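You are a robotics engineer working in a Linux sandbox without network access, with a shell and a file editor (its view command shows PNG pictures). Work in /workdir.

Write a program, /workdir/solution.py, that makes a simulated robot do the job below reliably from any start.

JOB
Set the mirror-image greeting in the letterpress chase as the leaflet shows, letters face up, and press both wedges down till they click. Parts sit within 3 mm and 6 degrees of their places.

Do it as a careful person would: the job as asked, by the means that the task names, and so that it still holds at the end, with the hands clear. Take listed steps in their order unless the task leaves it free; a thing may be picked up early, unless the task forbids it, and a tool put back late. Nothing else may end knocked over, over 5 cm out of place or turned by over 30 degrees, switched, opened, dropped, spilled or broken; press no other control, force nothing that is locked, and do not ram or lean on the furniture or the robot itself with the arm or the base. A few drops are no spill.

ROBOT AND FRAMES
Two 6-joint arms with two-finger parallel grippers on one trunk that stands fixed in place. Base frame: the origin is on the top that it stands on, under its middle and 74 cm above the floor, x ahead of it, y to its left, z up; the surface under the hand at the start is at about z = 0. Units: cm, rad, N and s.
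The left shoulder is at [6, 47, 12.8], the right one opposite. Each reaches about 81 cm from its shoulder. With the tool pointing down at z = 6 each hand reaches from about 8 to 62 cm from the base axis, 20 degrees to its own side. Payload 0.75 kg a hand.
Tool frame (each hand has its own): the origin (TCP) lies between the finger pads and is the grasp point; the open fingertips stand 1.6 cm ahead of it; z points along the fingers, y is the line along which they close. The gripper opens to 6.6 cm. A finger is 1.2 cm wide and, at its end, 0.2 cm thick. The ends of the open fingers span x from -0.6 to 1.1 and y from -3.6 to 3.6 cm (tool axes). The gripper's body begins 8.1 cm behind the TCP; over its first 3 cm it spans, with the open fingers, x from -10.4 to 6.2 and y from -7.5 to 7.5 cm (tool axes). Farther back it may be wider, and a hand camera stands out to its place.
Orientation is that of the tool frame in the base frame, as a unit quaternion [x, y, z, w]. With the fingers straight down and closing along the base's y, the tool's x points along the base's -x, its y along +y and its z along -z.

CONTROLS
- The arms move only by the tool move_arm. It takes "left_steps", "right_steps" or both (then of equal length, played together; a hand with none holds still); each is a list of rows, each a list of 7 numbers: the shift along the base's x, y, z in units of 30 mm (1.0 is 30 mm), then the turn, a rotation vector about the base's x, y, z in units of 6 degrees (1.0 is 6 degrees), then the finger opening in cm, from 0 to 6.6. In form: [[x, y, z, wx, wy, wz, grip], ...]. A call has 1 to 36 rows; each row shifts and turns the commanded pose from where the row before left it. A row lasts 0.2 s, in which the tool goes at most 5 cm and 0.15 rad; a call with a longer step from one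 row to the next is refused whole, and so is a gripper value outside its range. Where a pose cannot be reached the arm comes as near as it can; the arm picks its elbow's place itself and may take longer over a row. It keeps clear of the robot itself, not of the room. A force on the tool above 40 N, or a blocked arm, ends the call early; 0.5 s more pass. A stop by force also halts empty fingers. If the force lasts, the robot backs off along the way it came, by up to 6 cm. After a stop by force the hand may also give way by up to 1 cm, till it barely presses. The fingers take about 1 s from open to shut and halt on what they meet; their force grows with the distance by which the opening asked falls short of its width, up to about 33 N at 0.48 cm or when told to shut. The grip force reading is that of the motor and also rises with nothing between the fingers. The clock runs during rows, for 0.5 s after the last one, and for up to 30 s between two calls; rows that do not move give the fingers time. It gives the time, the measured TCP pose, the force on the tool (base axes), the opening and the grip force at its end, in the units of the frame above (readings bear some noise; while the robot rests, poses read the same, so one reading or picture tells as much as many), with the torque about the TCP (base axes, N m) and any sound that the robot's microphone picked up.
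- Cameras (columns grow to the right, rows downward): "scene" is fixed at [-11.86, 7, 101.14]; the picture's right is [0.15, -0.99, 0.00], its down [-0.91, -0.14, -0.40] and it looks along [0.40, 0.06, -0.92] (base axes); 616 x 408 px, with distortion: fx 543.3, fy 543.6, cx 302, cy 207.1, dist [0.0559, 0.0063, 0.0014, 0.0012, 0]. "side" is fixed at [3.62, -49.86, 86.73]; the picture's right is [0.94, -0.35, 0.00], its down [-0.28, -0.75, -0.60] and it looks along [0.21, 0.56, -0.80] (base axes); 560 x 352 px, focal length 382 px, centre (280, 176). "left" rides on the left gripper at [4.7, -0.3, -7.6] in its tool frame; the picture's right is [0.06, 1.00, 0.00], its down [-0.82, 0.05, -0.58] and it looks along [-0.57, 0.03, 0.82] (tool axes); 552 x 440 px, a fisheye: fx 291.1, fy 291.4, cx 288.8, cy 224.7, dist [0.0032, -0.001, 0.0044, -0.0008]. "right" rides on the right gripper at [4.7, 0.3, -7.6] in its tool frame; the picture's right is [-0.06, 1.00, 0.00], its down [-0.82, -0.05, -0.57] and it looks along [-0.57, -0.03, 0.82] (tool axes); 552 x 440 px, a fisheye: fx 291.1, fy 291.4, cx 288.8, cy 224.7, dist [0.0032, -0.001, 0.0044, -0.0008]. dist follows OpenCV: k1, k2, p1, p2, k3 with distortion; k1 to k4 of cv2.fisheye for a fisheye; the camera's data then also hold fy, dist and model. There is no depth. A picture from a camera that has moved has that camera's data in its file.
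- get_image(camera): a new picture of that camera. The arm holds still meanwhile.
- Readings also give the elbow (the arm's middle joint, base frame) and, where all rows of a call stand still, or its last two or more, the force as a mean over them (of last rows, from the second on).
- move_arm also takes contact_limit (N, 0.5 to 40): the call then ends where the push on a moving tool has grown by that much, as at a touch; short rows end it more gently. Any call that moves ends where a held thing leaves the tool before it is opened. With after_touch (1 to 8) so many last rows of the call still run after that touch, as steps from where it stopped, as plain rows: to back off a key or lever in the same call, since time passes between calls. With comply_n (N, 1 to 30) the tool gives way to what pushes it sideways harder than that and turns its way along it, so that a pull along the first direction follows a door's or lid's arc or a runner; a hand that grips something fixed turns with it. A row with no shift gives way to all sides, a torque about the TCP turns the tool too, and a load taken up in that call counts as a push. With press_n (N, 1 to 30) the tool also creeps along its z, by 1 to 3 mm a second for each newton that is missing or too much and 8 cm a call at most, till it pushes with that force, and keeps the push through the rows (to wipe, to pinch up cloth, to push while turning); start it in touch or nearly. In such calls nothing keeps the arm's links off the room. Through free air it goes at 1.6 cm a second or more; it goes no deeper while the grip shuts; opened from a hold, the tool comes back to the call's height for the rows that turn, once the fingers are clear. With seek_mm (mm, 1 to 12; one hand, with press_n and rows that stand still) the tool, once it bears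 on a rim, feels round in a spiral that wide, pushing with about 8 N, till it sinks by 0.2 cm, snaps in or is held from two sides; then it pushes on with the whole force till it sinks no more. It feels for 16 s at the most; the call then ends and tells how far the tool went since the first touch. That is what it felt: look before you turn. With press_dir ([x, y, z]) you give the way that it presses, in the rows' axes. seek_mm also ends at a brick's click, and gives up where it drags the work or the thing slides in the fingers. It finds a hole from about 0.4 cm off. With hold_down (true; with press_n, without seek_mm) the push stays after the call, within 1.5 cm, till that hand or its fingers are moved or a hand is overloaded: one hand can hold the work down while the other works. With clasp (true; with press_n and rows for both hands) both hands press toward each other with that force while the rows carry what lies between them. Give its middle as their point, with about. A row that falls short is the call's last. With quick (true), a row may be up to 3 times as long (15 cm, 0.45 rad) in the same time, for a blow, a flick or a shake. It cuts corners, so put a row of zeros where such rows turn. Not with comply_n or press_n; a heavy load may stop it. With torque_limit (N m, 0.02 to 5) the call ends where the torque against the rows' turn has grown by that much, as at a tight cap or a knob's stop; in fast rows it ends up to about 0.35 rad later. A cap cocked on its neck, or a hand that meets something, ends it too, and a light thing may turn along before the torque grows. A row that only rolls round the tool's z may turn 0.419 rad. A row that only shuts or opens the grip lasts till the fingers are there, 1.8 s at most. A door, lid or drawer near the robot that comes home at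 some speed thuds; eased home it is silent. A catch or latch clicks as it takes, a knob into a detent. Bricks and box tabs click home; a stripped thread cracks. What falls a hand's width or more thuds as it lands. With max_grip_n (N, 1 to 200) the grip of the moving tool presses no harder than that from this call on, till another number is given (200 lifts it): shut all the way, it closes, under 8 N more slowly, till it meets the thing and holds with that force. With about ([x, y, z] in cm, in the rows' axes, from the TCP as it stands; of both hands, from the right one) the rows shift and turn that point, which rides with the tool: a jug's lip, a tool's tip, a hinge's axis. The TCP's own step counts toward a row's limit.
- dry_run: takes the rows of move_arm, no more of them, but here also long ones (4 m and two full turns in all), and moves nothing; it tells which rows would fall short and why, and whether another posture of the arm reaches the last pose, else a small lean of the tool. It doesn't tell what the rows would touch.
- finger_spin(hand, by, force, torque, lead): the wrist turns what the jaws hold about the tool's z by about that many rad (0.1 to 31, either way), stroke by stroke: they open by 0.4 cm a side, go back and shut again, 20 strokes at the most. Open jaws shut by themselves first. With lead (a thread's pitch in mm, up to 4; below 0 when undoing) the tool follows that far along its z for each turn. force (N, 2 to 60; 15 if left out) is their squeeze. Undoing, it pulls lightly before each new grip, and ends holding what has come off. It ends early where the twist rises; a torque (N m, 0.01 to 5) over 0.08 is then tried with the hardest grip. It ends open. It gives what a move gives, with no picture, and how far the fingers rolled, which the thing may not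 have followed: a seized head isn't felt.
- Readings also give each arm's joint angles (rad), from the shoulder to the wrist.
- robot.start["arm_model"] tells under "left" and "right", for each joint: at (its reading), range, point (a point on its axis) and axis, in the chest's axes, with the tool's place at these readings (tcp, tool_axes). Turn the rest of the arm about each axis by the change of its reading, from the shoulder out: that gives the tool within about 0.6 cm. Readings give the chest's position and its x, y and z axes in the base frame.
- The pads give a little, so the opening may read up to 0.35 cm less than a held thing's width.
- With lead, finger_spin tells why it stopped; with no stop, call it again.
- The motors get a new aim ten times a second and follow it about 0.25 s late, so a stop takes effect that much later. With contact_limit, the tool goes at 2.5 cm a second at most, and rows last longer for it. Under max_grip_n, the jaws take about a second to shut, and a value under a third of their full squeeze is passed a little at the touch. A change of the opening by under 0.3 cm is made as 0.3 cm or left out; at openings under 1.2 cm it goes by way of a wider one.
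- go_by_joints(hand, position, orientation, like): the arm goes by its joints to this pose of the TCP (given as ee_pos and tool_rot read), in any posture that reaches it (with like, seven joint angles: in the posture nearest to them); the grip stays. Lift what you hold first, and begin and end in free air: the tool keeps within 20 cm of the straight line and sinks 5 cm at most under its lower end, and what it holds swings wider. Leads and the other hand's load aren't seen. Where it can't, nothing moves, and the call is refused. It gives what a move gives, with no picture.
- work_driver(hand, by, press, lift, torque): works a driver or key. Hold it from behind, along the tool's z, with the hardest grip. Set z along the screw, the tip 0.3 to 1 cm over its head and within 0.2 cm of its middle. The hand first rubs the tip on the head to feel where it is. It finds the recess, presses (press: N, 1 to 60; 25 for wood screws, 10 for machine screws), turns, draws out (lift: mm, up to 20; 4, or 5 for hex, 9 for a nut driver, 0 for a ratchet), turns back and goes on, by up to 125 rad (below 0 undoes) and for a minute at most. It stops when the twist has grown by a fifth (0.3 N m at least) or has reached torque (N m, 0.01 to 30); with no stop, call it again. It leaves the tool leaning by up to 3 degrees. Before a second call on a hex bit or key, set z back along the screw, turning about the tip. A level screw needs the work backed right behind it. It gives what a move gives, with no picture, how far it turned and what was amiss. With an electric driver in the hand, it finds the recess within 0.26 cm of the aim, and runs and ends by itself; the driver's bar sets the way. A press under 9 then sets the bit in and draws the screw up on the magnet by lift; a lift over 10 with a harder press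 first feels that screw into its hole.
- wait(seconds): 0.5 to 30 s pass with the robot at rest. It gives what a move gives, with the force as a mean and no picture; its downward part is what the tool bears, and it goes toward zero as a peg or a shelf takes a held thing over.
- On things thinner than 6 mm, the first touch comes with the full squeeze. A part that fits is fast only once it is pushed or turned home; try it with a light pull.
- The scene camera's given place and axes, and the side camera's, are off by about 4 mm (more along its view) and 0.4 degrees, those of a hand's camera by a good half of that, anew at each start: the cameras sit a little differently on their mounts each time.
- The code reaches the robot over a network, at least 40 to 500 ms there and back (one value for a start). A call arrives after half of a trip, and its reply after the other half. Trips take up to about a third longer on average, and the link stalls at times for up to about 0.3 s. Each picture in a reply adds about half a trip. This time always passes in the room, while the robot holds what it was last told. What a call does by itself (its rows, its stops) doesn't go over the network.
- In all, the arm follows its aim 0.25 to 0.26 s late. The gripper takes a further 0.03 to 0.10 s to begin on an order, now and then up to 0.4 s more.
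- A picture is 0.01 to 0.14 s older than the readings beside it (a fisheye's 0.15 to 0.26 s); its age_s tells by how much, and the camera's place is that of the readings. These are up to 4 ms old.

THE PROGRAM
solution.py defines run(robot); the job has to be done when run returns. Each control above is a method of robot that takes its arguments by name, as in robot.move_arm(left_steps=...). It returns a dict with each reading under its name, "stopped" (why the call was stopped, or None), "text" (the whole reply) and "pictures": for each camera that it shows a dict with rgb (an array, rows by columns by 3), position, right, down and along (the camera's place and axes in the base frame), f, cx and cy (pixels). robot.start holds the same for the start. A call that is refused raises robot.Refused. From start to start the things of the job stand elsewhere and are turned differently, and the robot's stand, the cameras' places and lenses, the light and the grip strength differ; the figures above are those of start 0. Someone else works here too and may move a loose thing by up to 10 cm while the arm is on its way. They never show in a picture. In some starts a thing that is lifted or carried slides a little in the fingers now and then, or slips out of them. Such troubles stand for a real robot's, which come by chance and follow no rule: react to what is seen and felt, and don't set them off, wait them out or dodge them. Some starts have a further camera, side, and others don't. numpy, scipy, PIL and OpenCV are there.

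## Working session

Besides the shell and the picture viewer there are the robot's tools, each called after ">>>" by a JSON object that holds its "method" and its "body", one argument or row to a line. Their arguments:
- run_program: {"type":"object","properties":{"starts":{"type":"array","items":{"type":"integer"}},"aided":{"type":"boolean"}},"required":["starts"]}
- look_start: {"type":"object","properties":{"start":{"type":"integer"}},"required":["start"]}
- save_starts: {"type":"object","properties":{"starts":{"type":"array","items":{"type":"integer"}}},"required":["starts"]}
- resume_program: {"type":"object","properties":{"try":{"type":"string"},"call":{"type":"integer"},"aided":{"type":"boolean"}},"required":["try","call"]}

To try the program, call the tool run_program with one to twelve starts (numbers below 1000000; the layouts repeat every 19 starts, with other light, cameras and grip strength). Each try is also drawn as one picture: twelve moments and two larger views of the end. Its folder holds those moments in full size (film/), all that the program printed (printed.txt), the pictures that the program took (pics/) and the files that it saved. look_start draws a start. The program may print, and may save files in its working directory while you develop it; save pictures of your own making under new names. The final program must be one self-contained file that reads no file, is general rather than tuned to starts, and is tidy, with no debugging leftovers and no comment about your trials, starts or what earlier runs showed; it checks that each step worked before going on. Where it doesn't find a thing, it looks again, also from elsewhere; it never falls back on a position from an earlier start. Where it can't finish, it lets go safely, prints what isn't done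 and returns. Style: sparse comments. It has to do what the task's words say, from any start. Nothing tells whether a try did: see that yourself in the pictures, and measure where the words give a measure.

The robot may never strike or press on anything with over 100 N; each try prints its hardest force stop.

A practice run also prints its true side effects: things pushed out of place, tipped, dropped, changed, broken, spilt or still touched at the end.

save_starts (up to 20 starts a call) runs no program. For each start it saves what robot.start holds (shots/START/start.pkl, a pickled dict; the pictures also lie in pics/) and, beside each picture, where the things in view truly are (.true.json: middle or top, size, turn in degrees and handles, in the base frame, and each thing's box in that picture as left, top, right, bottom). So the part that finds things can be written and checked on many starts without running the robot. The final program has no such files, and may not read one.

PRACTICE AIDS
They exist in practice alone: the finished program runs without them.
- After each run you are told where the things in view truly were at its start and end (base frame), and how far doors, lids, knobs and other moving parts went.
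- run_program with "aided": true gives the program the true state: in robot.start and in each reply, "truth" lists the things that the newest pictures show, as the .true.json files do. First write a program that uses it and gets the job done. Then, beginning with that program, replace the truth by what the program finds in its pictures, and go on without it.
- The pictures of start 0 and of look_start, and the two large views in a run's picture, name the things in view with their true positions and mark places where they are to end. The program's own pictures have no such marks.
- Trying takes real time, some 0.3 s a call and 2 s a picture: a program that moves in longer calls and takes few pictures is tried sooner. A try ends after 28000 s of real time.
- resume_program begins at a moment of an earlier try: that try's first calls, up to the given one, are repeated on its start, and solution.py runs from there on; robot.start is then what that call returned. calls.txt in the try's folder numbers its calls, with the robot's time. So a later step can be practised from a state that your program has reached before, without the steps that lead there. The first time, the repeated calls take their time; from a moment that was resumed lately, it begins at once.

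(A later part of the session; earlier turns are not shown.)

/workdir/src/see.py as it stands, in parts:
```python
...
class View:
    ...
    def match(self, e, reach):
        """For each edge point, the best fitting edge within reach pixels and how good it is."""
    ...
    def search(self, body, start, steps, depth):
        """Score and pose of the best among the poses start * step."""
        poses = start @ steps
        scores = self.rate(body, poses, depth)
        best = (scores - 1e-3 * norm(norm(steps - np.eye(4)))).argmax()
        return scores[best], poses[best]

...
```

>>> {"method": "run_program", "body": {
  "starts": [1,2,3,5,7,9],
  "aided": true
}}

```text
start 1: the program ran to its end; ended at 599 s after 461 calls; force stops 0; side effects: none; picture: runs/010_start1/film.png
truly, at the start (base frame, cm): letterpress chase middle [15.8, 12.8, 1.0], turned 10.0 degrees; type letter k block middle [22.9, 25.7, 1.2], turned 165.0 degrees; type letter n block middle [43.4, 32.8, 1.2], turned 170.0 degrees; type letter a block middle [29.0, 34.1, 1.2], turned -9.0 degrees; type letter h block middle [48.8, 36.0, 1.2], turned -106.0 degrees; type letter t block middle [28.6, 24.8, 1.2], turned 72.0 degrees; heart ornament middle [36.7, 16.2, 1.2], turned -77.0 degrees; type letter u block middle [12.7, 25.2, 1.2], turned 121.0 degrees; type letter o block middle [35.2, 42.4, 1.2], turned -154.0 degrees; type letter y block middle [23.7, 33.7, 1.2], turned 70.0 degrees; flower ornament middle [39.3, 7.6, 1.2], turned 95.0 degrees; long spacing bar middle [30.9, -6.6, 0.8], turned -35.0 degrees; long spacing bar middle [30.7, 15.7, 0.8], turned -107.0 degrees; short spacing bar middle [47.0, -18.2, 0.8], turned -135.0 degrees; long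 locking wedge middle [31.6, 3.8, 1.1], turned -71.0 degrees; short locking wedge middle [21.1, -11.7, 1.1], turned 11.0 degrees
truly, at the end (base frame, cm): letterpress chase middle [15.8, 12.8, 1.0], turned 10.0 degrees; type letter k block middle [8.3, 16.0, 2.0], turned 10.0 degrees; type letter n block middle [10.9, 16.4, 2.0], turned 10.0 degrees; type letter a block middle [13.3, 16.8, 2.0], turned 10.0 degrees; type letter h block middle [15.7, 17.2, 2.0], turned -170.0 degrees; type letter t block middle [18.0, 17.6, 2.0], turned 10.0 degrees; heart ornament middle [9.1, 11.4, 2.0], turned 10.0 degrees; type letter u block middle [11.5, 11.9, 2.0], turned 10.0 degrees; type letter o block middle [13.7, 12.2, 2.0], turned -170.0 degrees; type letter y block middle [15.8, 12.6, 2.0], turned 10.0 degrees; flower ornament middle [18.4, 13.0, 2.0], turned 10.0 degrees; long spacing bar middle [13.4, 14.5, 1.6], turned -170.0 degrees; long spacing bar middle [14.2, 10.0, 1.6], turned 10.0 degrees; short spacing bar middle [20.4, 14.8, 1.6], turned -80.0 degrees; long locking wedge middle [14.6, 7.9, 1.9], turned 10.0 degrees; short locking wedge middle [22.4, 15.2, 1.9], turned 10.0 degrees
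calls 461 sim 599 real 543 cpu 48

start 2: the program ran to its end; ended at 1156 s after 729 calls; force stops 3, the hardest at 61 N; side effects: forme bar0 is still touched; forme a is still touched; picture: runs/010_start2/film.png
truly, at the start (base frame, cm): letterpress chase middle [29.1, -0.7, 1.0], turned 29.0 degrees; type letter k block middle [41.8, 20.7, 1.2], turned -123.0 degrees; type letter n block middle [34.4, 19.3, 1.2], turned -169.0 degrees; type letter a block middle [22.3, 14.9, 1.2], turned 72.0 degrees; type letter h block middle [41.2, 13.9, 1.2], turned 74.0 degrees; type letter t block middle [29.3, 15.2, 1.2], turned 58.0 degrees; heart ornament middle [23.0, 28.7, 1.2], turned 153.0 degrees; type letter u block middle [11.6, 30.1, 1.2], turned 90.0 degrees; type letter o block middle [34.7, 34.0, 1.2], turned 88.0 degrees; type letter y block middle [45.0, -1.9, 1.2], turned 144.0 degrees; flower ornament middle [41.1, 31.4, 1.2], turned 77.0 degrees; long spacing bar middle [29.6, -31.4, 0.8], turned -7.0 degrees; long spacing bar middle [44.7, -16.5, 0.8], turned 88.0 degrees; short spacing bar middle [60.0, -25.6, 0.8], turned 28.0 degrees; long locking wedge middle [33.5, -18.4, 1.1], turned -93.0 degrees; short locking wedge middle [22.6, -23.4, 1.1], turned 105.0 degrees
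truly, at the end (base frame, cm): letterpress chase middle [28.9, -0.2, 1.0], turned 27.0 degrees; type letter k block middle [20.8, 0.6, 2.0], turned 27.0 degrees; type letter n block middle [23.1, 1.8, 2.0], turned 27.0 degrees; type letter a block middle [25.3, 2.9, 2.0], turned 27.0 degrees; type letter h block middle [27.5, 4.0, 2.0], turned 27.0 degrees; type letter t block middle [29.7, 5.1, 2.0], turned 27.0 degrees; heart ornament middle [23.0, -3.7, 2.0], turned 26.0 degrees; type letter u block middle [25.5, -2.5, 2.0], turned 25.0 degrees; type letter o block middle [27.5, -1.5, 2.0], turned -155.0 degrees; type letter y block middle [31.2, -2.3, 2.0], turned 23.0 degrees; flower ornament middle [32.3, 1.0, 2.0], turned 36.0 degrees; long spacing bar middle [16.5, 15.9, 6.7], turned -65.0 degrees; long spacing bar middle [26.7, 1.0, 1.6], turned 27.0 degrees; short spacing bar middle [60.0, -25.6, 0.8], turned 28.0 degrees; long locking wedge middle [33.5, -18.4, 1.1], turned -93.0 degrees; short locking wedge middle [22.6, -23.4, 1.1], turned 105.0 degrees
Not done: could not put down the second long bar
calls 728 sim 1156 real 887 cpu 74

start 3: the program ran to its end; ended at 1103 s after 785 calls; force stops 1, the hardest at 49 N; side effects: fair card rack was pushed out of place; picture: runs/010_start3/film.png
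truly, at the start (base frame, cm): letterpress chase middle [28.6, 5.8, 1.0], turned -155.0 degrees; type letter k block middle [47.3, 36.0, 1.2], turned 117.0 degrees; type letter n block middle [46.6, -3.9, 1.2], turned -120.0 degrees; type letter a block middle [13.2, 14.9, 1.2], turned -14.0 degrees; type letter h block middle [45.9, 30.6, 1.2], turned 105.0 degrees; type letter t block middle [19.7, 34.8, 1.2], turned -150.0 degrees; heart ornament middle [26.0, 29.6, 1.2], turned -158.0 degrees; type letter u block middle [34.2, 20.4, 1.2], turned 110.0 degrees; type letter o block middle [19.2, -13.9, 1.2], turned 3.0 degrees; type letter y block middle [41.6, 22.7, 1.2], turned 141.0 degrees; flower ornament middle [17.5, 21.3, 1.2], turned 76.0 degrees; long spacing bar middle [33.4, -22.7, 0.8], turned -4.0 degrees; long spacing bar middle [51.1, -31.0, 0.8], turned -2.0 degrees; short spacing bar middle [42.3, -12.1, 0.8], turned 176.0 degrees; long locking wedge middle [15.4, -23.3, 1.1], turned 104.0 degrees; short locking wedge middle [27.3, -30.1, 1.1], turned 158.0 degrees
truly, at the end (base frame, cm): letterpress chase middle [29.0, 5.3, 1.0], turned -156.0 degrees; type letter k block middle [37.0, 4.0, 2.0], turned -157.0 degrees; type letter n block middle [33.1, 2.3, 2.0], turned -157.0 degrees; type letter a block middle [30.7, 1.4, 2.0], turned -159.0 degrees; type letter h block middle [28.4, 0.3, 2.0], turned 21.0 degrees; type letter t block middle [25.6, -0.6, 1.8], turned 0.0 degrees; heart ornament middle [34.9, 8.7, 2.0], turned -155.0 degrees; type letter u block middle [32.6, 7.7, 2.0], turned -155.0 degrees; type letter o block middle [30.6, 6.8, 2.0], turned -156.0 degrees; type letter y block middle [28.6, 5.9, 2.0], turned -156.0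 degrees; flower ornament middle [26.2, 4.8, 2.0], turned -156.0 degrees; long spacing bar middle [31.3, 4.4, 1.6], turned -157.0 degrees; long spacing bar middle [51.1, -31.0, 0.8], turned -2.0 degrees; short spacing bar middle [42.3, -12.1, 0.8], turned 176.0 degrees; long locking wedge middle [15.4, -23.3, 1.1], turned 104.0 degrees; short locking wedge middle [27.3, -30.1, 1.1], turned 158.0 degrees
Not done: could not find: T
calls 783 sim 1103 real 881 cpu 89

start 5: the program ran to its end; ended at 790 s after 587 calls; force stops 0; side effects: none; picture: runs/010_start5/film.png
truly, at the start (base frame, cm): letterpress chase middle [24.1, -1.4, 1.0], turned -84.0 degrees; type letter k block middle [51.0, 29.9, 1.2], turned -55.0 degrees; type letter n block middle [45.3, 29.7, 1.2], turned 38.0 degrees; type letter a block middle [27.9, 15.4, 1.2], turned 178.0 degrees; type letter h block middle [45.9, -4.9, 1.2], turned 53.0 degrees; type letter t block middle [25.0, 27.1, 1.2], turned -44.0 degrees; heart ornament middle [35.6, 7.6, 1.2], turned -88.0 degrees; type letter u block middle [44.1, 20.2, 1.2], turned -84.0 degrees; type letter o block middle [33.5, 37.1, 1.2], turned 106.0 degrees; type letter y block middle [24.3, 33.3, 1.2], turned 91.0 degrees; flower ornament middle [22.4, 19.5, 1.2], turned -84.0 degrees; long spacing bar middle [29.5, -15.1, 0.8], turned -10.0 degrees; long spacing bar middle [41.7, -29.6, 0.8], turned 173.0 degrees; short spacing bar middle [44.7, -12.1, 0.8], turned -161.0 degrees; long locking wedge middle [9.9, -15.4, 1.1], turned 166.0 degrees; short locking wedge middle [39.1, -4.7, 1.1], turned 18.0 degrees
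truly, at the end (base frame, cm): letterpress chase middle [24.1, -1.4, 1.0], turned -84.0 degrees; type letter k block middle [27.7, 5.9, 2.0], turned -84.0 degrees; type letter n block middle [28.0, 3.3, 2.0], turned -84.0 degrees; type letter a block middle [28.3, 0.9, 2.0], turned -84.0 degrees; type letter h block middle [28.6, -1.5, 2.0], turned 96.0 degrees; type letter t block middle [28.8, -3.8, 2.0], turned -84.0 degrees; heart ornament middle [23.1, 5.4, 2.0], turned -84.0 degrees; type letter u block middle [23.4, 2.9, 2.0], turned -84.0 degrees; type letter o block middle [23.7, 0.8, 2.0], turned 96.0 degrees; type letter y block middle [23.9, -1.4, 2.0], turned -84.0 degrees; flower ornament middle [24.2, -3.9, 2.0], turned -84.0 degrees; long spacing bar middle [26.0, 0.9, 1.6], turned 96.0 degrees; long spacing bar middle [21.4, 0.4, 1.6], turned 96.0 degrees; short spacing bar middle [25.9, -6.0, 1.6], turned -174.0 degrees; long locking wedge middle [19.3, 0.1, 1.9], turned 97.0 degrees; short locking wedge middle [26.1, -8.2, 1.9], turned 96.0 degrees
calls 587 sim 790 real 670 cpu 59

start 7: the program ran to its end; ended at 793 s after 654 calls; force stops 0; side effects: none; picture: runs/010_start7/film.png
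truly, at the start (base frame, cm): letterpress chase middle [31.7, 7.1, 1.0], turned 180.0 degrees; type letter k block middle [27.6, 31.2, 1.2], turned 124.0 degrees; type letter n block middle [12.6, 27.2, 1.2], turned 117.0 degrees; type letter a block middle [44.2, 20.1, 1.2], turned -112.0 degrees; type letter h block middle [14.4, 2.6, 1.2], turned 93.0 degrees; type letter t block middle [29.4, 42.5, 1.2], turned 58.0 degrees; heart ornament middle [23.9, 41.8, 1.2], turned 52.0 degrees; type letter u block middle [16.6, 9.2, 1.2], turned -117.0 degrees; type letter o block middle [33.3, 31.8, 1.2], turned 60.0 degrees; type letter y block middle [37.4, 23.1, 1.2], turned -112.0 degrees; flower ornament middle [7.6, 4.4, 1.2], turned -58.0 degrees; long spacing bar middle [12.3, -15.4, 0.8], turned -79.0 degrees; long spacing bar middle [35.2, -20.6, 0.8], turned 32.0 degrees; short spacing bar middle [40.2, -7.9, 0.8], turned 114.0 degrees; long locking wedge middle [29.0, -13.4, 1.1], turned -172.0 degrees; short locking wedge middle [23.6, -23.3, 1.1], turned -170.0 degrees
truly, at the end (base frame, cm): letterpress chase middle [31.7, 7.0, 1.0], turned 180.0 degrees; type letter k block middle [38.5, 2.6, 2.0], turned 180.0 degrees; type letter n block middle [35.9, 2.6, 2.0], turned 180.0 degrees; type letter a block middle [33.5, 2.6, 2.0], turned 180.0 degrees; type letter h block middle [31.0, 2.6, 2.0], turned 180.0 degrees; type letter t block middle [28.7, 2.6, 2.0], turned -180.0 degrees; heart ornament middle [38.5, 7.3, 2.0], turned 180.0 degrees; type letter u block middle [36.1, 7.3, 2.0], turned 180.0 degrees; type letter o block middle [33.9, 7.3, 2.0], turned 0.0 degrees; type letter y block middle [31.7, 7.3, 2.0], turned 180.0 degrees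; flower ornament middle [29.2, 7.3, 2.0], turned 0.0 degrees; long spacing bar middle [33.8, 9.6, 1.6], turned 0.0 degrees; long spacing bar middle [33.8, 5.0, 1.6], turned 180.0 degrees; short spacing bar middle [26.9, 5.8, 1.6], turned 90.0 degrees; long locking wedge middle [33.7, 11.7, 1.9], turned -1.0 degrees; short locking wedge middle [24.8, 5.8, 1.9], turned -1.0 degrees
calls 654 sim 792 real 716 cpu 68

start 9: the program ran to its end; ended at 625 s after 488 calls; force stops 0; side effects: none; picture: runs/010_start9/film.png
truly, at the start (base frame, cm): letterpress chase middle [22.1, 4.9, 1.0], turned -71.0 degrees; type letter k block middle [43.8, 29.7, 1.2], turned 90.0 degrees; type letter n block middle [42.8, 46.0, 1.2], turned -94.0 degrees; type letter a block middle [19.9, 41.2, 1.2], turned -156.0 degrees; type letter h block middle [27.5, 37.5, 1.2], turned -85.0 degrees; type letter t block middle [35.5, -12.4, 1.2], turned -29.0 degrees; heart ornament middle [46.8, 37.5, 1.2], turned 16.0 degrees; type letter u block middle [35.5, 14.9, 1.2], turned -149.0 degrees; type letter o block middle [35.9, 37.2, 1.2], turned -147.0 degrees; type letter y block middle [41.0, 13.6, 1.2], turned -43.0 degrees; flower ornament middle [20.7, 32.5, 1.2], turned -154.0 degrees; long spacing bar middle [13.6, -14.4, 0.8], turned 170.0 degrees; long spacing bar middle [36.4, -0.4, 0.8], turned -91.0 degrees; short spacing bar middle [43.7, -15.5, 0.8], turned 109.0 degrees; long locking wedge middle [44.2, 6.4, 1.1], turned 54.0 degrees; short locking wedge middle [24.7, -15.1, 1.1], turned 72.0 degrees
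truly, at the end (base frame, cm): letterpress chase middle [22.1, 4.9, 1.0], turned -71.0 degrees; type letter k block middle [24.1, 12.8, 2.0], turned -71.0 degrees; type letter n block middle [24.9, 10.4, 2.0], turned -71.0 degrees; type letter a block middle [25.7, 8.1, 2.0], turned -71.0 degrees; type letter h block middle [26.5, 5.7, 2.0], turned -71.0 degrees; type letter t block middle [27.3, 3.5, 2.0], turned -71.0 degrees; heart ornament middle [19.7, 11.3, 2.0], turned -71.0 degrees; type letter u block middle [20.5, 9.0, 2.0], turned -71.0 degrees; type letter o block middle [21.2, 6.9, 2.0], turned 109.0 degrees; type letter y block middle [21.9, 4.9, 2.0], turned -71.0 degrees; flower ornament middle [22.8, 2.5, 2.0], turned -71.0 degrees; long spacing bar middle [19.1, 6.1, 1.6], turned 109.0 degrees; long spacing bar middle [23.4, 7.6, 1.6], turned -71.0 degrees; short spacing bar middle [24.9, 0.8, 1.6], turned 19.0 degrees; long locking wedge middle [17.1, 5.3, 1.9], turned 110.0 degrees; short locking wedge middle [25.6, -1.3, 1.9], turned 108.0 degrees
calls 488 sim 625 real 553 cpu 49
```

```bash
cd /workdir && cat > sumlog.py <<'E'
import sys,glob,re
for d in sorted(glob.glob(f'runs/{sys.argv[1]}_*')):
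    L=open(d+'/log.txt').read().split('\n'); o=[]; cur=None
    for l in L:
        m=re.match(r'#(\d+) t\d+ (\w+) ?(.*)',l)
        if m:
            n,k,r=m.groups(); w=r.split()
            if k=='SET':
                if w[0]!=cur: o.append('| '+w[0]+'@'+n); cur=w[0]
            elif k=='PICK': o.append('p'+w[0][0])
            elif k=='SHOVE': o.append('sh')
            elif k=='INSERT': o.append('i')
            elif k=='PRESS': o.append('| PRESS')
            elif k not in('RELEASE','PARK','INSPECT'): o.append(k+'@'+n)
            elif k=='INSPECT' and cur: o.append('?')
        elif 'says' in l:
            m=re.search(r'#(\d+) (\w+) says: (.*)',l); t=m[3]
            o.append('SNAP' if t=='heard: snap' else '[dry]' if m[2]=='dry_run' else '[%s %s]'%(m[1],t[:90]))
        elif 'UNSEEN' in l: o.append('u'+re.search(r'#(\d+)',l)[1])
        elif l.startswith('END'):
            m=re.search(r'true\((\S+) (\S+) (\S+)\) y(\S+) t(\S+)',l)
            if m and (max(abs(float(m[i])) for i in (1,2,3))>.24 or abs(float(m[4]))>3 or float(m[5])>3): o.append('BAD '+l[4:])
        elif 'Error' in l: o.append(l)
    print(d[5:],' '.join(o))
E
python sumlog.py 010
```

```text
010_start1 OVERVIEW@2 | K@29 pl i | N@53 pl i | A@75 pl i | H@97 pl i | T@121 pl i | b1@144 pl i sh | he@180 pl i | U@201 pl i sh | O@234 pl i | Y@268 pl i | fl@289 pl i | b2@313 pl i | fl@337 sh | b2@348 sh | b3@361 pr i sh | w1@400 pl i | w2@421 pl i | PRESS SNAP | PRESS u452 SNAP ?
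010_start2 OVERVIEW@2 OVERVIEW@36 | K@48 pl i | N@71 pl i | A@94 pl i | H@117 pl i | T@142 pl i | b1@165 pr i sh | he@198 pl i sh sh | U@244 pl i sh | b1@281 sh | he@292 sh | U@303 sh | O@315 pl i sh | Y@350 pl i sh sh | fl@395 pl i | Y@419 sh sh sh | he@441 sh | U@451 sh | Y@460 sh CONFIRM@466 ? | b1@469 sh | Y@481 sh sh CONFIRM@498 ? sh sh sh | O@531 sh | fl@540 sh u549 CONFIRM@549 ? pl PUT_DOWN@562 pr i sh | H@608 sh sh sh sh CONFIRM@638 ? | fl@641 sh | b2@652 pr u659 CONFIRM@659 ? u662 ? u664 LOSE@664 ? pr i [702 stopped in row 4 (right hand): the force on the tool passed its limit at 40 N (the reading] [707 right hand out of reach, approached as far as the arm can: row 2 (row 2: joint 5 at its en] ABANDON@708 PUT_DOWN@708 [709 right hand out of reach, approached as far as the arm can: row 3 (row 3: joint 5 at its en] [713 stopped in row 6 (right hand): the force on the tool passed its limit at 61 N (the reading] PUT_DOWN@714 [718 right hand out of reach, approached as far as the arm can: row 2 (row 2: the arm would mee] PUT_DOWN@718 [722 right hand out of reach, approached as far as the arm can: row 2 (row 2: the arm would mee] [723 stopped (right hand): the arm was blocked (hand on the robot's body); the commanded pose i] PUT_DOWN@723 [727 stopped in row 6 (right hand): the force on the tool passed its limit at 41 N (the reading] BAD he est(0.05 -0.24 0.00) y-1.4 t0.0 true(0.00 -0.25 0.00) y-1 t0 BAD U est(0.05 -0.17 0.00) y-0.6 t0.0 true(0.30 -0.32 0.00) y-2 t0 BAD O est(0.03 -0.04 0.00) y-0.6 t0.0 true(0.35 -0.33 0.00) y-2 t0 BAD Y est(0.10 -0.13 0.00) y0.7 t0.0 true(1.11 -2.73 0.00) y-4 t0 BAD fl est(0.19 -0.02 0.00) y0.2 t0.0 true(1.04 -0.28 0.00) y9 t0 BAD b1 est(-0.00 -0.04 0.00) y0.3 t0.0 true(0.69 -0.04 0.00) y0 t0 BAD b2 est(-1.67 22.52 5.16) y88.4 t3.3 true(-1.63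 22.46 4.90) y88 t4 BAD b3 est(11.44 -38.09 -0.80) y-88.9 t0.0 true(11.39 -38.06 -0.80) y-89 t0 BAD w1 est(-2.09 -13.74 -0.80) y60.4 t0.0 true(-2.12 -13.70 -0.80) y60 t0 BAD w2 est(-23.09 -19.06 -0.80) y78.6 t0.0 true(-23.05 -19.04 -0.80) y78 t0
010_start3 OVERVIEW@2 OVERVIEW@61 | K@81 pl i | N@105 pr u116 i | A@130 pl i | H@157 pl i | T@181 pl i sh | b1@217 pr i sh | he@253 pl i sh sh | U@298 pl i | O@321 pr i | U@346 sh | O@359 sh | Y@370 pl i | fl@391 pl i | K@414 sh sh sh sh sh | T@463 sh CONFIRM@469 ? u472 ? u474 LOSE@474 ? ? ? ? ? ? ? ? ? ? ? ? ? ? ? ? ? ? ? ? ? ? ? ? OVERVIEW@520 ? ? ? ? ? ? ? ? ? ? ? ? ? ? ? ? [556 left hand out of reach, approached as far as the arm can: row 11 (row 11: the arm would me] ? ? ? ? ? ? ? ? ? ? ? ? ? ? ? ? ? ? ? ? ? ? ? ? ? ? ? ? ? ? ? ? ? ? ? ? ? ? ? [637 right hand out of reach, approached as far as the arm can: row 11 (row 11: the arm would m] OVERVIEW@639 ? ? ? ? ? ? ? ? ? ? ? ? ? ? ? [673 left hand out of reach, approached as far as the arm can: row 8 (row 8: the arm would meet] ? [676 left hand out of reach, approached as far as the arm can: row 2 (row 2: the arm would meet] ? ? ? ? ? ? ? ? ? ? ? ? ? ? ? ? ? ? ? ? ? ? ? ? ? [733 right hand out of reach, approached as far as the arm can: row 14 (row 14: the arm would m] ? ? ? ? ? ? ? ? ? ? ? ? ? ? ? ? ? [769 right hand out of reach, approached as far as the arm can: row 14 (row 14: the arm would m] ? ? [775 stopped in row 17 (right hand): the force on the tool passed its limit at 49 N (the readin] ? ? ? ? OVERVIEW@779 BAD N est(0.11 -0.02 0.00) y0.3 t0.0 true(1.73 -0.00 0.00) y-1 t0 BAD A est(0.06 -0.04 0.00) y-1.9 t0.0 true(1.87 -0.16 0.00) y-3 t0 BAD H est(-0.02 -0.10 0.00) y-0.5 t0.0 true(1.92 -0.09 0.00) y-3 t0 BAD he est(0.03 -0.51 0.00) y1.3 t0.0 true(0.08 -0.52 0.00) y1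 t0 BAD U est(-0.02 -0.48 0.00) y0.1 t0.0 true(0.11 -0.54 0.00) y1 t0 BAD O est(0.01 -0.56 0.00) y0.6 t0.0 true(0.12 -0.53 0.00) y0 t0 BAD Y est(0.06 -0.54 0.00) y-0.2 t0.0 true(0.14 -0.52 0.00) y0 t0 BAD fl est(0.18 -0.56 0.00) y0.1 t0.0 true(0.23 -0.49 0.00) y0 t0 BAD b1 est(0.34 -0.37 0.00) y-1.3 t0.0 true(0.37 -0.35 0.00) y-1 t0 BAD b2 est(-3.54 44.67 -0.80) y-25.3 t0.0 true(-3.31 44.64 -0.80) y-26 t0 BAD b3 est(-9.94 20.04 -0.80) y62.6 t0.0 true(-9.86 20.00 -0.80) y62 t0 BAD w1 est(26.04 25.33 -0.80) y80.1 t0.0 true(26.10 25.20 -0.80) y80 t0 BAD w2 est(8.92 30.54 -0.80) y-45.8 t0.0 true(9.05 30.42 -0.80) y-46 t0
010_start5 OVERVIEW@2 OVERVIEW@41 | K@49 pl i sh | N@83 pl i | A@104 pl i | H@125 pr i sh | T@162 pl pl i sh | b1@205 pr i sh | he@238 pl i sh | U@273 pl i sh | O@306 pl i | b1@329 sh | O@342 sh | Y@352 pl i sh sh sh | fl@412 pl i | b1@435 sh | fl@448 sh | b2@460 pr i sh | b3@491 pr i sh u515 | w1@524 pr i | w2@547 pr i | PRESS SNAP | PRESS SNAP ?
010_start7 OVERVIEW@2 | K@46 pl u52 CONFIRM@52 ? u54 ? u56 LOSE@56 ? pl PUT_DOWN@68 pl i | N@100 pl i | A@122 pl i | H@145 pl i | T@167 pl i | b1@191 pr i sh | he@232 pl i sh | U@264 pl i sh | O@299 pl i sh | Y@333 pl i sh | fl@367 [dry] [dry] [dry] [dry] [dry] pl PUT_DOWN@387 pl i sh | b2@429 pl i sh | b3@460 pr i sh | w1@494 pr PUT_DOWN@505 pl i | w2@537 pr i u553 u559 u572 u578 u583 u590 u595 ABANDON@595 PUT_DOWN@595 pr i | b3@626 sh | PRESS SNAP | PRESS SNAP ?
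010_start9 OVERVIEW@2 | K@28 pl i | N@52 pl i | A@74 [dry] [dry] [dry] pl PUT_DOWN@91 pl i | H@122 pl i | T@145 pr i | b1@169 pr i sh | he@202 pl i | U@226 pl i | O@250 pl i | Y@271 pl i sh sh | fl@316 pl i sh | b2@354 pr i sh | b3@385 pr i sh u410 | w1@420 pl i | w2@445 pr i | PRESS SNAP | PRESS SNAP ?
```

```bash
cd /workdir && cat > seg.sh <<'E'
#!/bin/bash
awk -v a=$2 -v b=$3 '{if (match($0,/#[0-9]+/)) n=substr($0,RSTART+1,RLENGTH-1)+0} n>=a && n<=b' runs/$1/log.txt | sed 's/tip-in-part/tip/; s/ F(.*)$//; s/ w[0-9.]*$//' | cut -c1-${4:-175}
E
chmod +x seg.sh; ./seg.sh 010_start2 210 244 | grep -v 'grip\|PARK'; echo; ./seg.sh 010_start2 362 396 | grep -v 'grip\|PARK'
```

```text
  #210 look l he:56/0.80 tip(-0.07 0.01 1.26) lean1.1
#210 t330 INSERT left he (-6.9 -0.2 0.8)
  #211 go l (23.6 -4.7 6.2) miss(-0.13 0.11 -0.65) (0.8 0.3 0.2)
  #212 look l ch:73/0.89 he:47/0.72 b1:16/0.56 he est(0.31 -0.20 3.52) y0.6 t0.5 true(0.34 -0.20 3.40) y0 t1 tip(-0.07 0.01 1.26) lean1.1
  #213 go l (23.6 -4.8 4.8) miss(0.16 0.05 -0.08) (0.1 0.1 0.1)
  #214 look l ch:69/0.80 K:32/0.62 he:48/0.73 b1:15/0.47 he est(0.58 -0.32 2.61) y0.1 t0.1 true(0.57 -0.21 2.50) y0 t1 tip(-0.07 0.01 1.26) lean1.0
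  #215 go l (23.6 -4.8 2.4) miss(0.16 -0.01 -0.00) (0.0 -0.0 0.1)
  #216 go l (22.8 -4.6 2.4) miss(0.66 -0.37 -0.03) (-0.3 -0.1 -0.0)
  #217 go l (22.8 -4.6 2.4) miss(0.67 -0.34 0.12) (-0.5 -0.1 0.1)
  #218 go l (22.8 -4.6 2.4) miss(0.64 -0.33 0.01) (-0.5 -0.3 0.1)
  #219 look l ch:65/0.80 K:14/0.50 A:31/0.39 he:50/0.70 b1:13/0.62 he est(0.47 -0.17 0.30) y0.3 t0.6 true(0.48 -0.17 0.20) y0 t1 tip(-0.06 0.01 1.24) lean0.7
#219 t342 RELEASE left
  #222 go l (23.8 -4.9 6.2) miss(-0.00 -0.06 -0.30) (0.2 0.1 -0.1)
  #223 look l ch:88/0.62 he:64/0.78 b1:28/0.07 he est(0.40 -0.45 0.00) y-1.3 t0.0 true(0.48 -0.50 0.00) y-1 t0
#223 t347 SET he
#223 t347 SHOVE he (0.0 1.0 0.0)
  #224 go l (31.0 40.0 19.0) miss(-0.28 0.12 0.40) (-0.2 -1.1 -0.3)
  #225 go r (24.6 -6.6 5.2) miss(-0.01 -0.22 -0.59) (-0.6 0.4 0.0)
  #226 look r ch:112/0.62 he:51/0.69 he est(0.42 -0.49 0.00) y-1.2 t0.0 true(0.48 -0.50 0.00) y-1 t0
  #227 go r (24.6 -6.7 3.6) miss(0.05 -0.04 -0.09) (-0.1 0.3 -0.1)
  #228 go r (24.6 -6.7 2.2) miss(-0.00 -0.03 -0.02) (-0.2 0.2 -0.1)
  #229 go r (24.0 -5.6 2.2) miss(0.08 -0.08 0.15) (-0.1 -0.1 -0.3)
  #230 go r (24.2 -6.1 2.2) miss(-0.13 0.14 -0.10) (-0.2 -0.1 0.2)
  #231 go r (24.2 -6.1 6.2) miss(0.07 0.01 -0.03) (-0.1 -0.2 -0.0)
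  #233 look r ch:234/0.82 he:55/0.84 he est(0.49 -0.01 0.00) y-0.2 t0.0 true(0.54 0.03 0.00) y-1 t0
#233 t367 SET he
#233 t367 SHOVE he (-1.0 -0.0 -0.0)
  #234 go r (25.2 -3.2 5.2) miss(-0.10 0.03 0.16) (-0.1 0.2 -0.3)
  #235 look r ch:138/0.70 he:49/0.82 he est(0.50 -0.02 0.00) y-0.1 t0.0 true(0.54 0.03 0.00) y-1 t0
  #236 go r (25.3 -3.1 3.6) miss(-0.05 -0.02 0.02) (-0.0 -0.1 0.2)
  #237 go r (25.3 -3.1 2.2) miss(0.04 0.05 -0.02) (-0.1 -0.2 -0.0)
  #238 go r (24.2 -3.7 2.2) miss(0.23 -0.11 0.03) (0.2 -0.2 -0.1)
  #239 go r (24.2 -3.7 2.2) miss(0.29 -0.20 -0.07) (0.5 -0.2 -0.2)
  #240 go r (24.2 -3.7 2.2) miss(0.28 -0.20 -0.01) (0.4 -0.2 -0.1)
  #241 go r (24.6 -3.5 2.2) miss(-0.07 0.03 -0.09) (0.2 0.0 0.3)
  #242 go r (24.6 -3.5 6.2) miss(-0.08 -0.01 -0.22) (0.1 0.0 0.1)
  #244 look r ch:176/0.77 he:56/0.93 he est(0.01 -0.16 0.00) y-0.1 t0.0 true(-0.00 -0.13 0.00) y0 t0
#244 t384 SET U
  plans [(4.0, 'l', 'in'), (5.6, 'l', 'in'), (10.4, 'l', 'in')]

  #362 look l ch:89/0.94 O:13/0.31 Y:26/0.69 b1:22/0.41 Y est(0.30 -0.47 4.47) y0.1 t1.0 true(0.23 -0.48 4.40) y-1 t1 tip(0.10 0.01 1.15) lean23.8
  #363 go l (29.5 -1.1 4.7) miss(0.09 -0.06 0.22) (-0.1 -0.4 -0.1)
  #364 look l ch:82/0.90 Y:34/0.62 b1:25/0.44 Y est(0.49 -0.45 2.94) y0.1 t0.5 true(0.46 -0.48 2.90) y-1 t1 tip(0.10 0.01 1.15) lean23.7
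  #365 go l (29.5 -1.1 2.2) miss(0.19 -0.01 0.09) (0.1 -0.4 -0.2)
  #366 go l (28.7 -0.9 2.2) miss(0.66 -0.41 0.10) (-0.6 -0.3 0.5)
  #367 go l (28.7 -0.9 2.2) miss(0.65 -0.41 0.13) (-0.9 -0.3 0.5)
  #368 go l (28.7 -0.9 2.2) miss(0.64 -0.40 0.13) (-0.8 -0.2 0.3)
  #369 look l ch:51/0.92 T:37/0.49 Y:33/0.58 b1:20/0.00 Y est(0.45 -0.24 0.45) y0.4 t1.1 true(0.37 -0.22 0.40) y0 t1 tip(0.10 0.01 1.16) lean23.8
#369 t574 RELEASE left
  #372 go l (29.7 -1.4 6.2) miss(-0.08 -0.08 -0.29) (0.2 0.3 -0.4)
  #373 look l ch:96/0.86 he:27/0.44 Y:47/0.74 b1:21/0.57 Y est(0.39 -0.33 0.00) y-0.7 t0.0 true(0.37 -0.44 0.00) y-1 t0
#373 t579 SET Y
#373 t579 SHOVE Y (-1.0 -0.0 -0.0)
  #374 go l (31.0 -0.3 5.2) miss(-0.08 0.04 0.18) (-0.2 0.3 0.3)
  #375 look l ch:95/0.92 H:25/0.64 Y:42/0.88 Y est(0.38 -0.32 0.00) y-0.8 t0.0 true(0.37 -0.44 0.00) y-1 t0
  #376 go l (31.0 -0.3 3.6) miss(0.10 -0.05 0.11) (-0.1 0.1 -0.0)
  #377 go l (31.0 -0.3 2.2) miss(0.11 -0.03 0.08) (-0.0 0.0 0.1)
  #378 go l (30.1 -0.8 2.2) miss(0.30 -0.01 -0.10) (-0.0 -0.1 0.4)
  #379 go l (30.1 -0.8 2.2) miss(0.30 -0.01 -0.09) (-0.0 -0.1 0.4)
  #380 go l (30.1 -0.8 2.2) miss(0.30 -0.02 -0.06) (-0.0 -0.1 0.4)
  #381 go l (30.5 -0.5 2.2) miss(0.09 -0.01 -0.05) (-0.1 -0.1 -0.0)
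  #382 go l (30.5 -0.5 6.2) miss(0.00 -0.01 -0.19) (0.2 0.2 0.2)
  #384 look l ch:136/0.98 Y:46/0.91 b2:53/0.51 b3:60/0.48 Y est(0.02 -0.36 0.00) y-0.1 t0.0 true(0.06 -0.39 0.00) y0 t0
#384 t598 SET Y
#384 t598 SHOVE Y (0.0 1.0 0.0)
  #385 go l (31.0 40.0 19.0) miss(-0.24 0.07 0.31) (-0.1 -0.7 0.2)
  #386 go r (30.0 -3.3 5.2) miss(-0.21 -0.20 -0.21) (-0.5 0.3 0.2)
  #387 look r ch:80/0.74 Y:38/0.87 Y est(0.03 -0.35 0.00) y-0.1 t0.0 true(0.06 -0.39 0.00) y0 t0
  #388 go r (30.0 -3.3 3.6) miss(0.07 0.05 -0.08) (-0.2 0.1 -0.1)
  #389 go r (30.0 -3.3 2.2) miss(0.03 0.02 -0.05) (-0.3 0.1 -0.1)
  #390 go r (29.6 -2.4 2.2) miss(0.07 -0.18 0.00) (-0.0 -0.1 0.1)
  #391 go r (29.6 -2.4 2.2) miss(0.19 -0.15 -0.00) (0.2 -0.1 0.1)
  #392 go r (29.8 -2.9 2.2) miss(-0.04 0.06 -0.31) (-0.2 0.2 0.2)
  #393 go r (29.8 -2.9 6.2) miss(0.05 0.07 -0.10) (-0.1 -0.0 0.0)
  #395 look r ch:159/0.87 Y:43/0.93 Y est(0.21 0.01 0.00) y-0.2 t0.0 true(0.24 -0.04 0.00) y0 t0
#395 t618 SET fl
  plans [(2.0, 'l', 'in'), (2.0, 'l', 'in'), (2.1, 'l', 'in')]
  #396 go r (23.0 -33.0 25.0) miss(-0.26 -0.16 0.14) (1.2 -1.0 -0.0)
```

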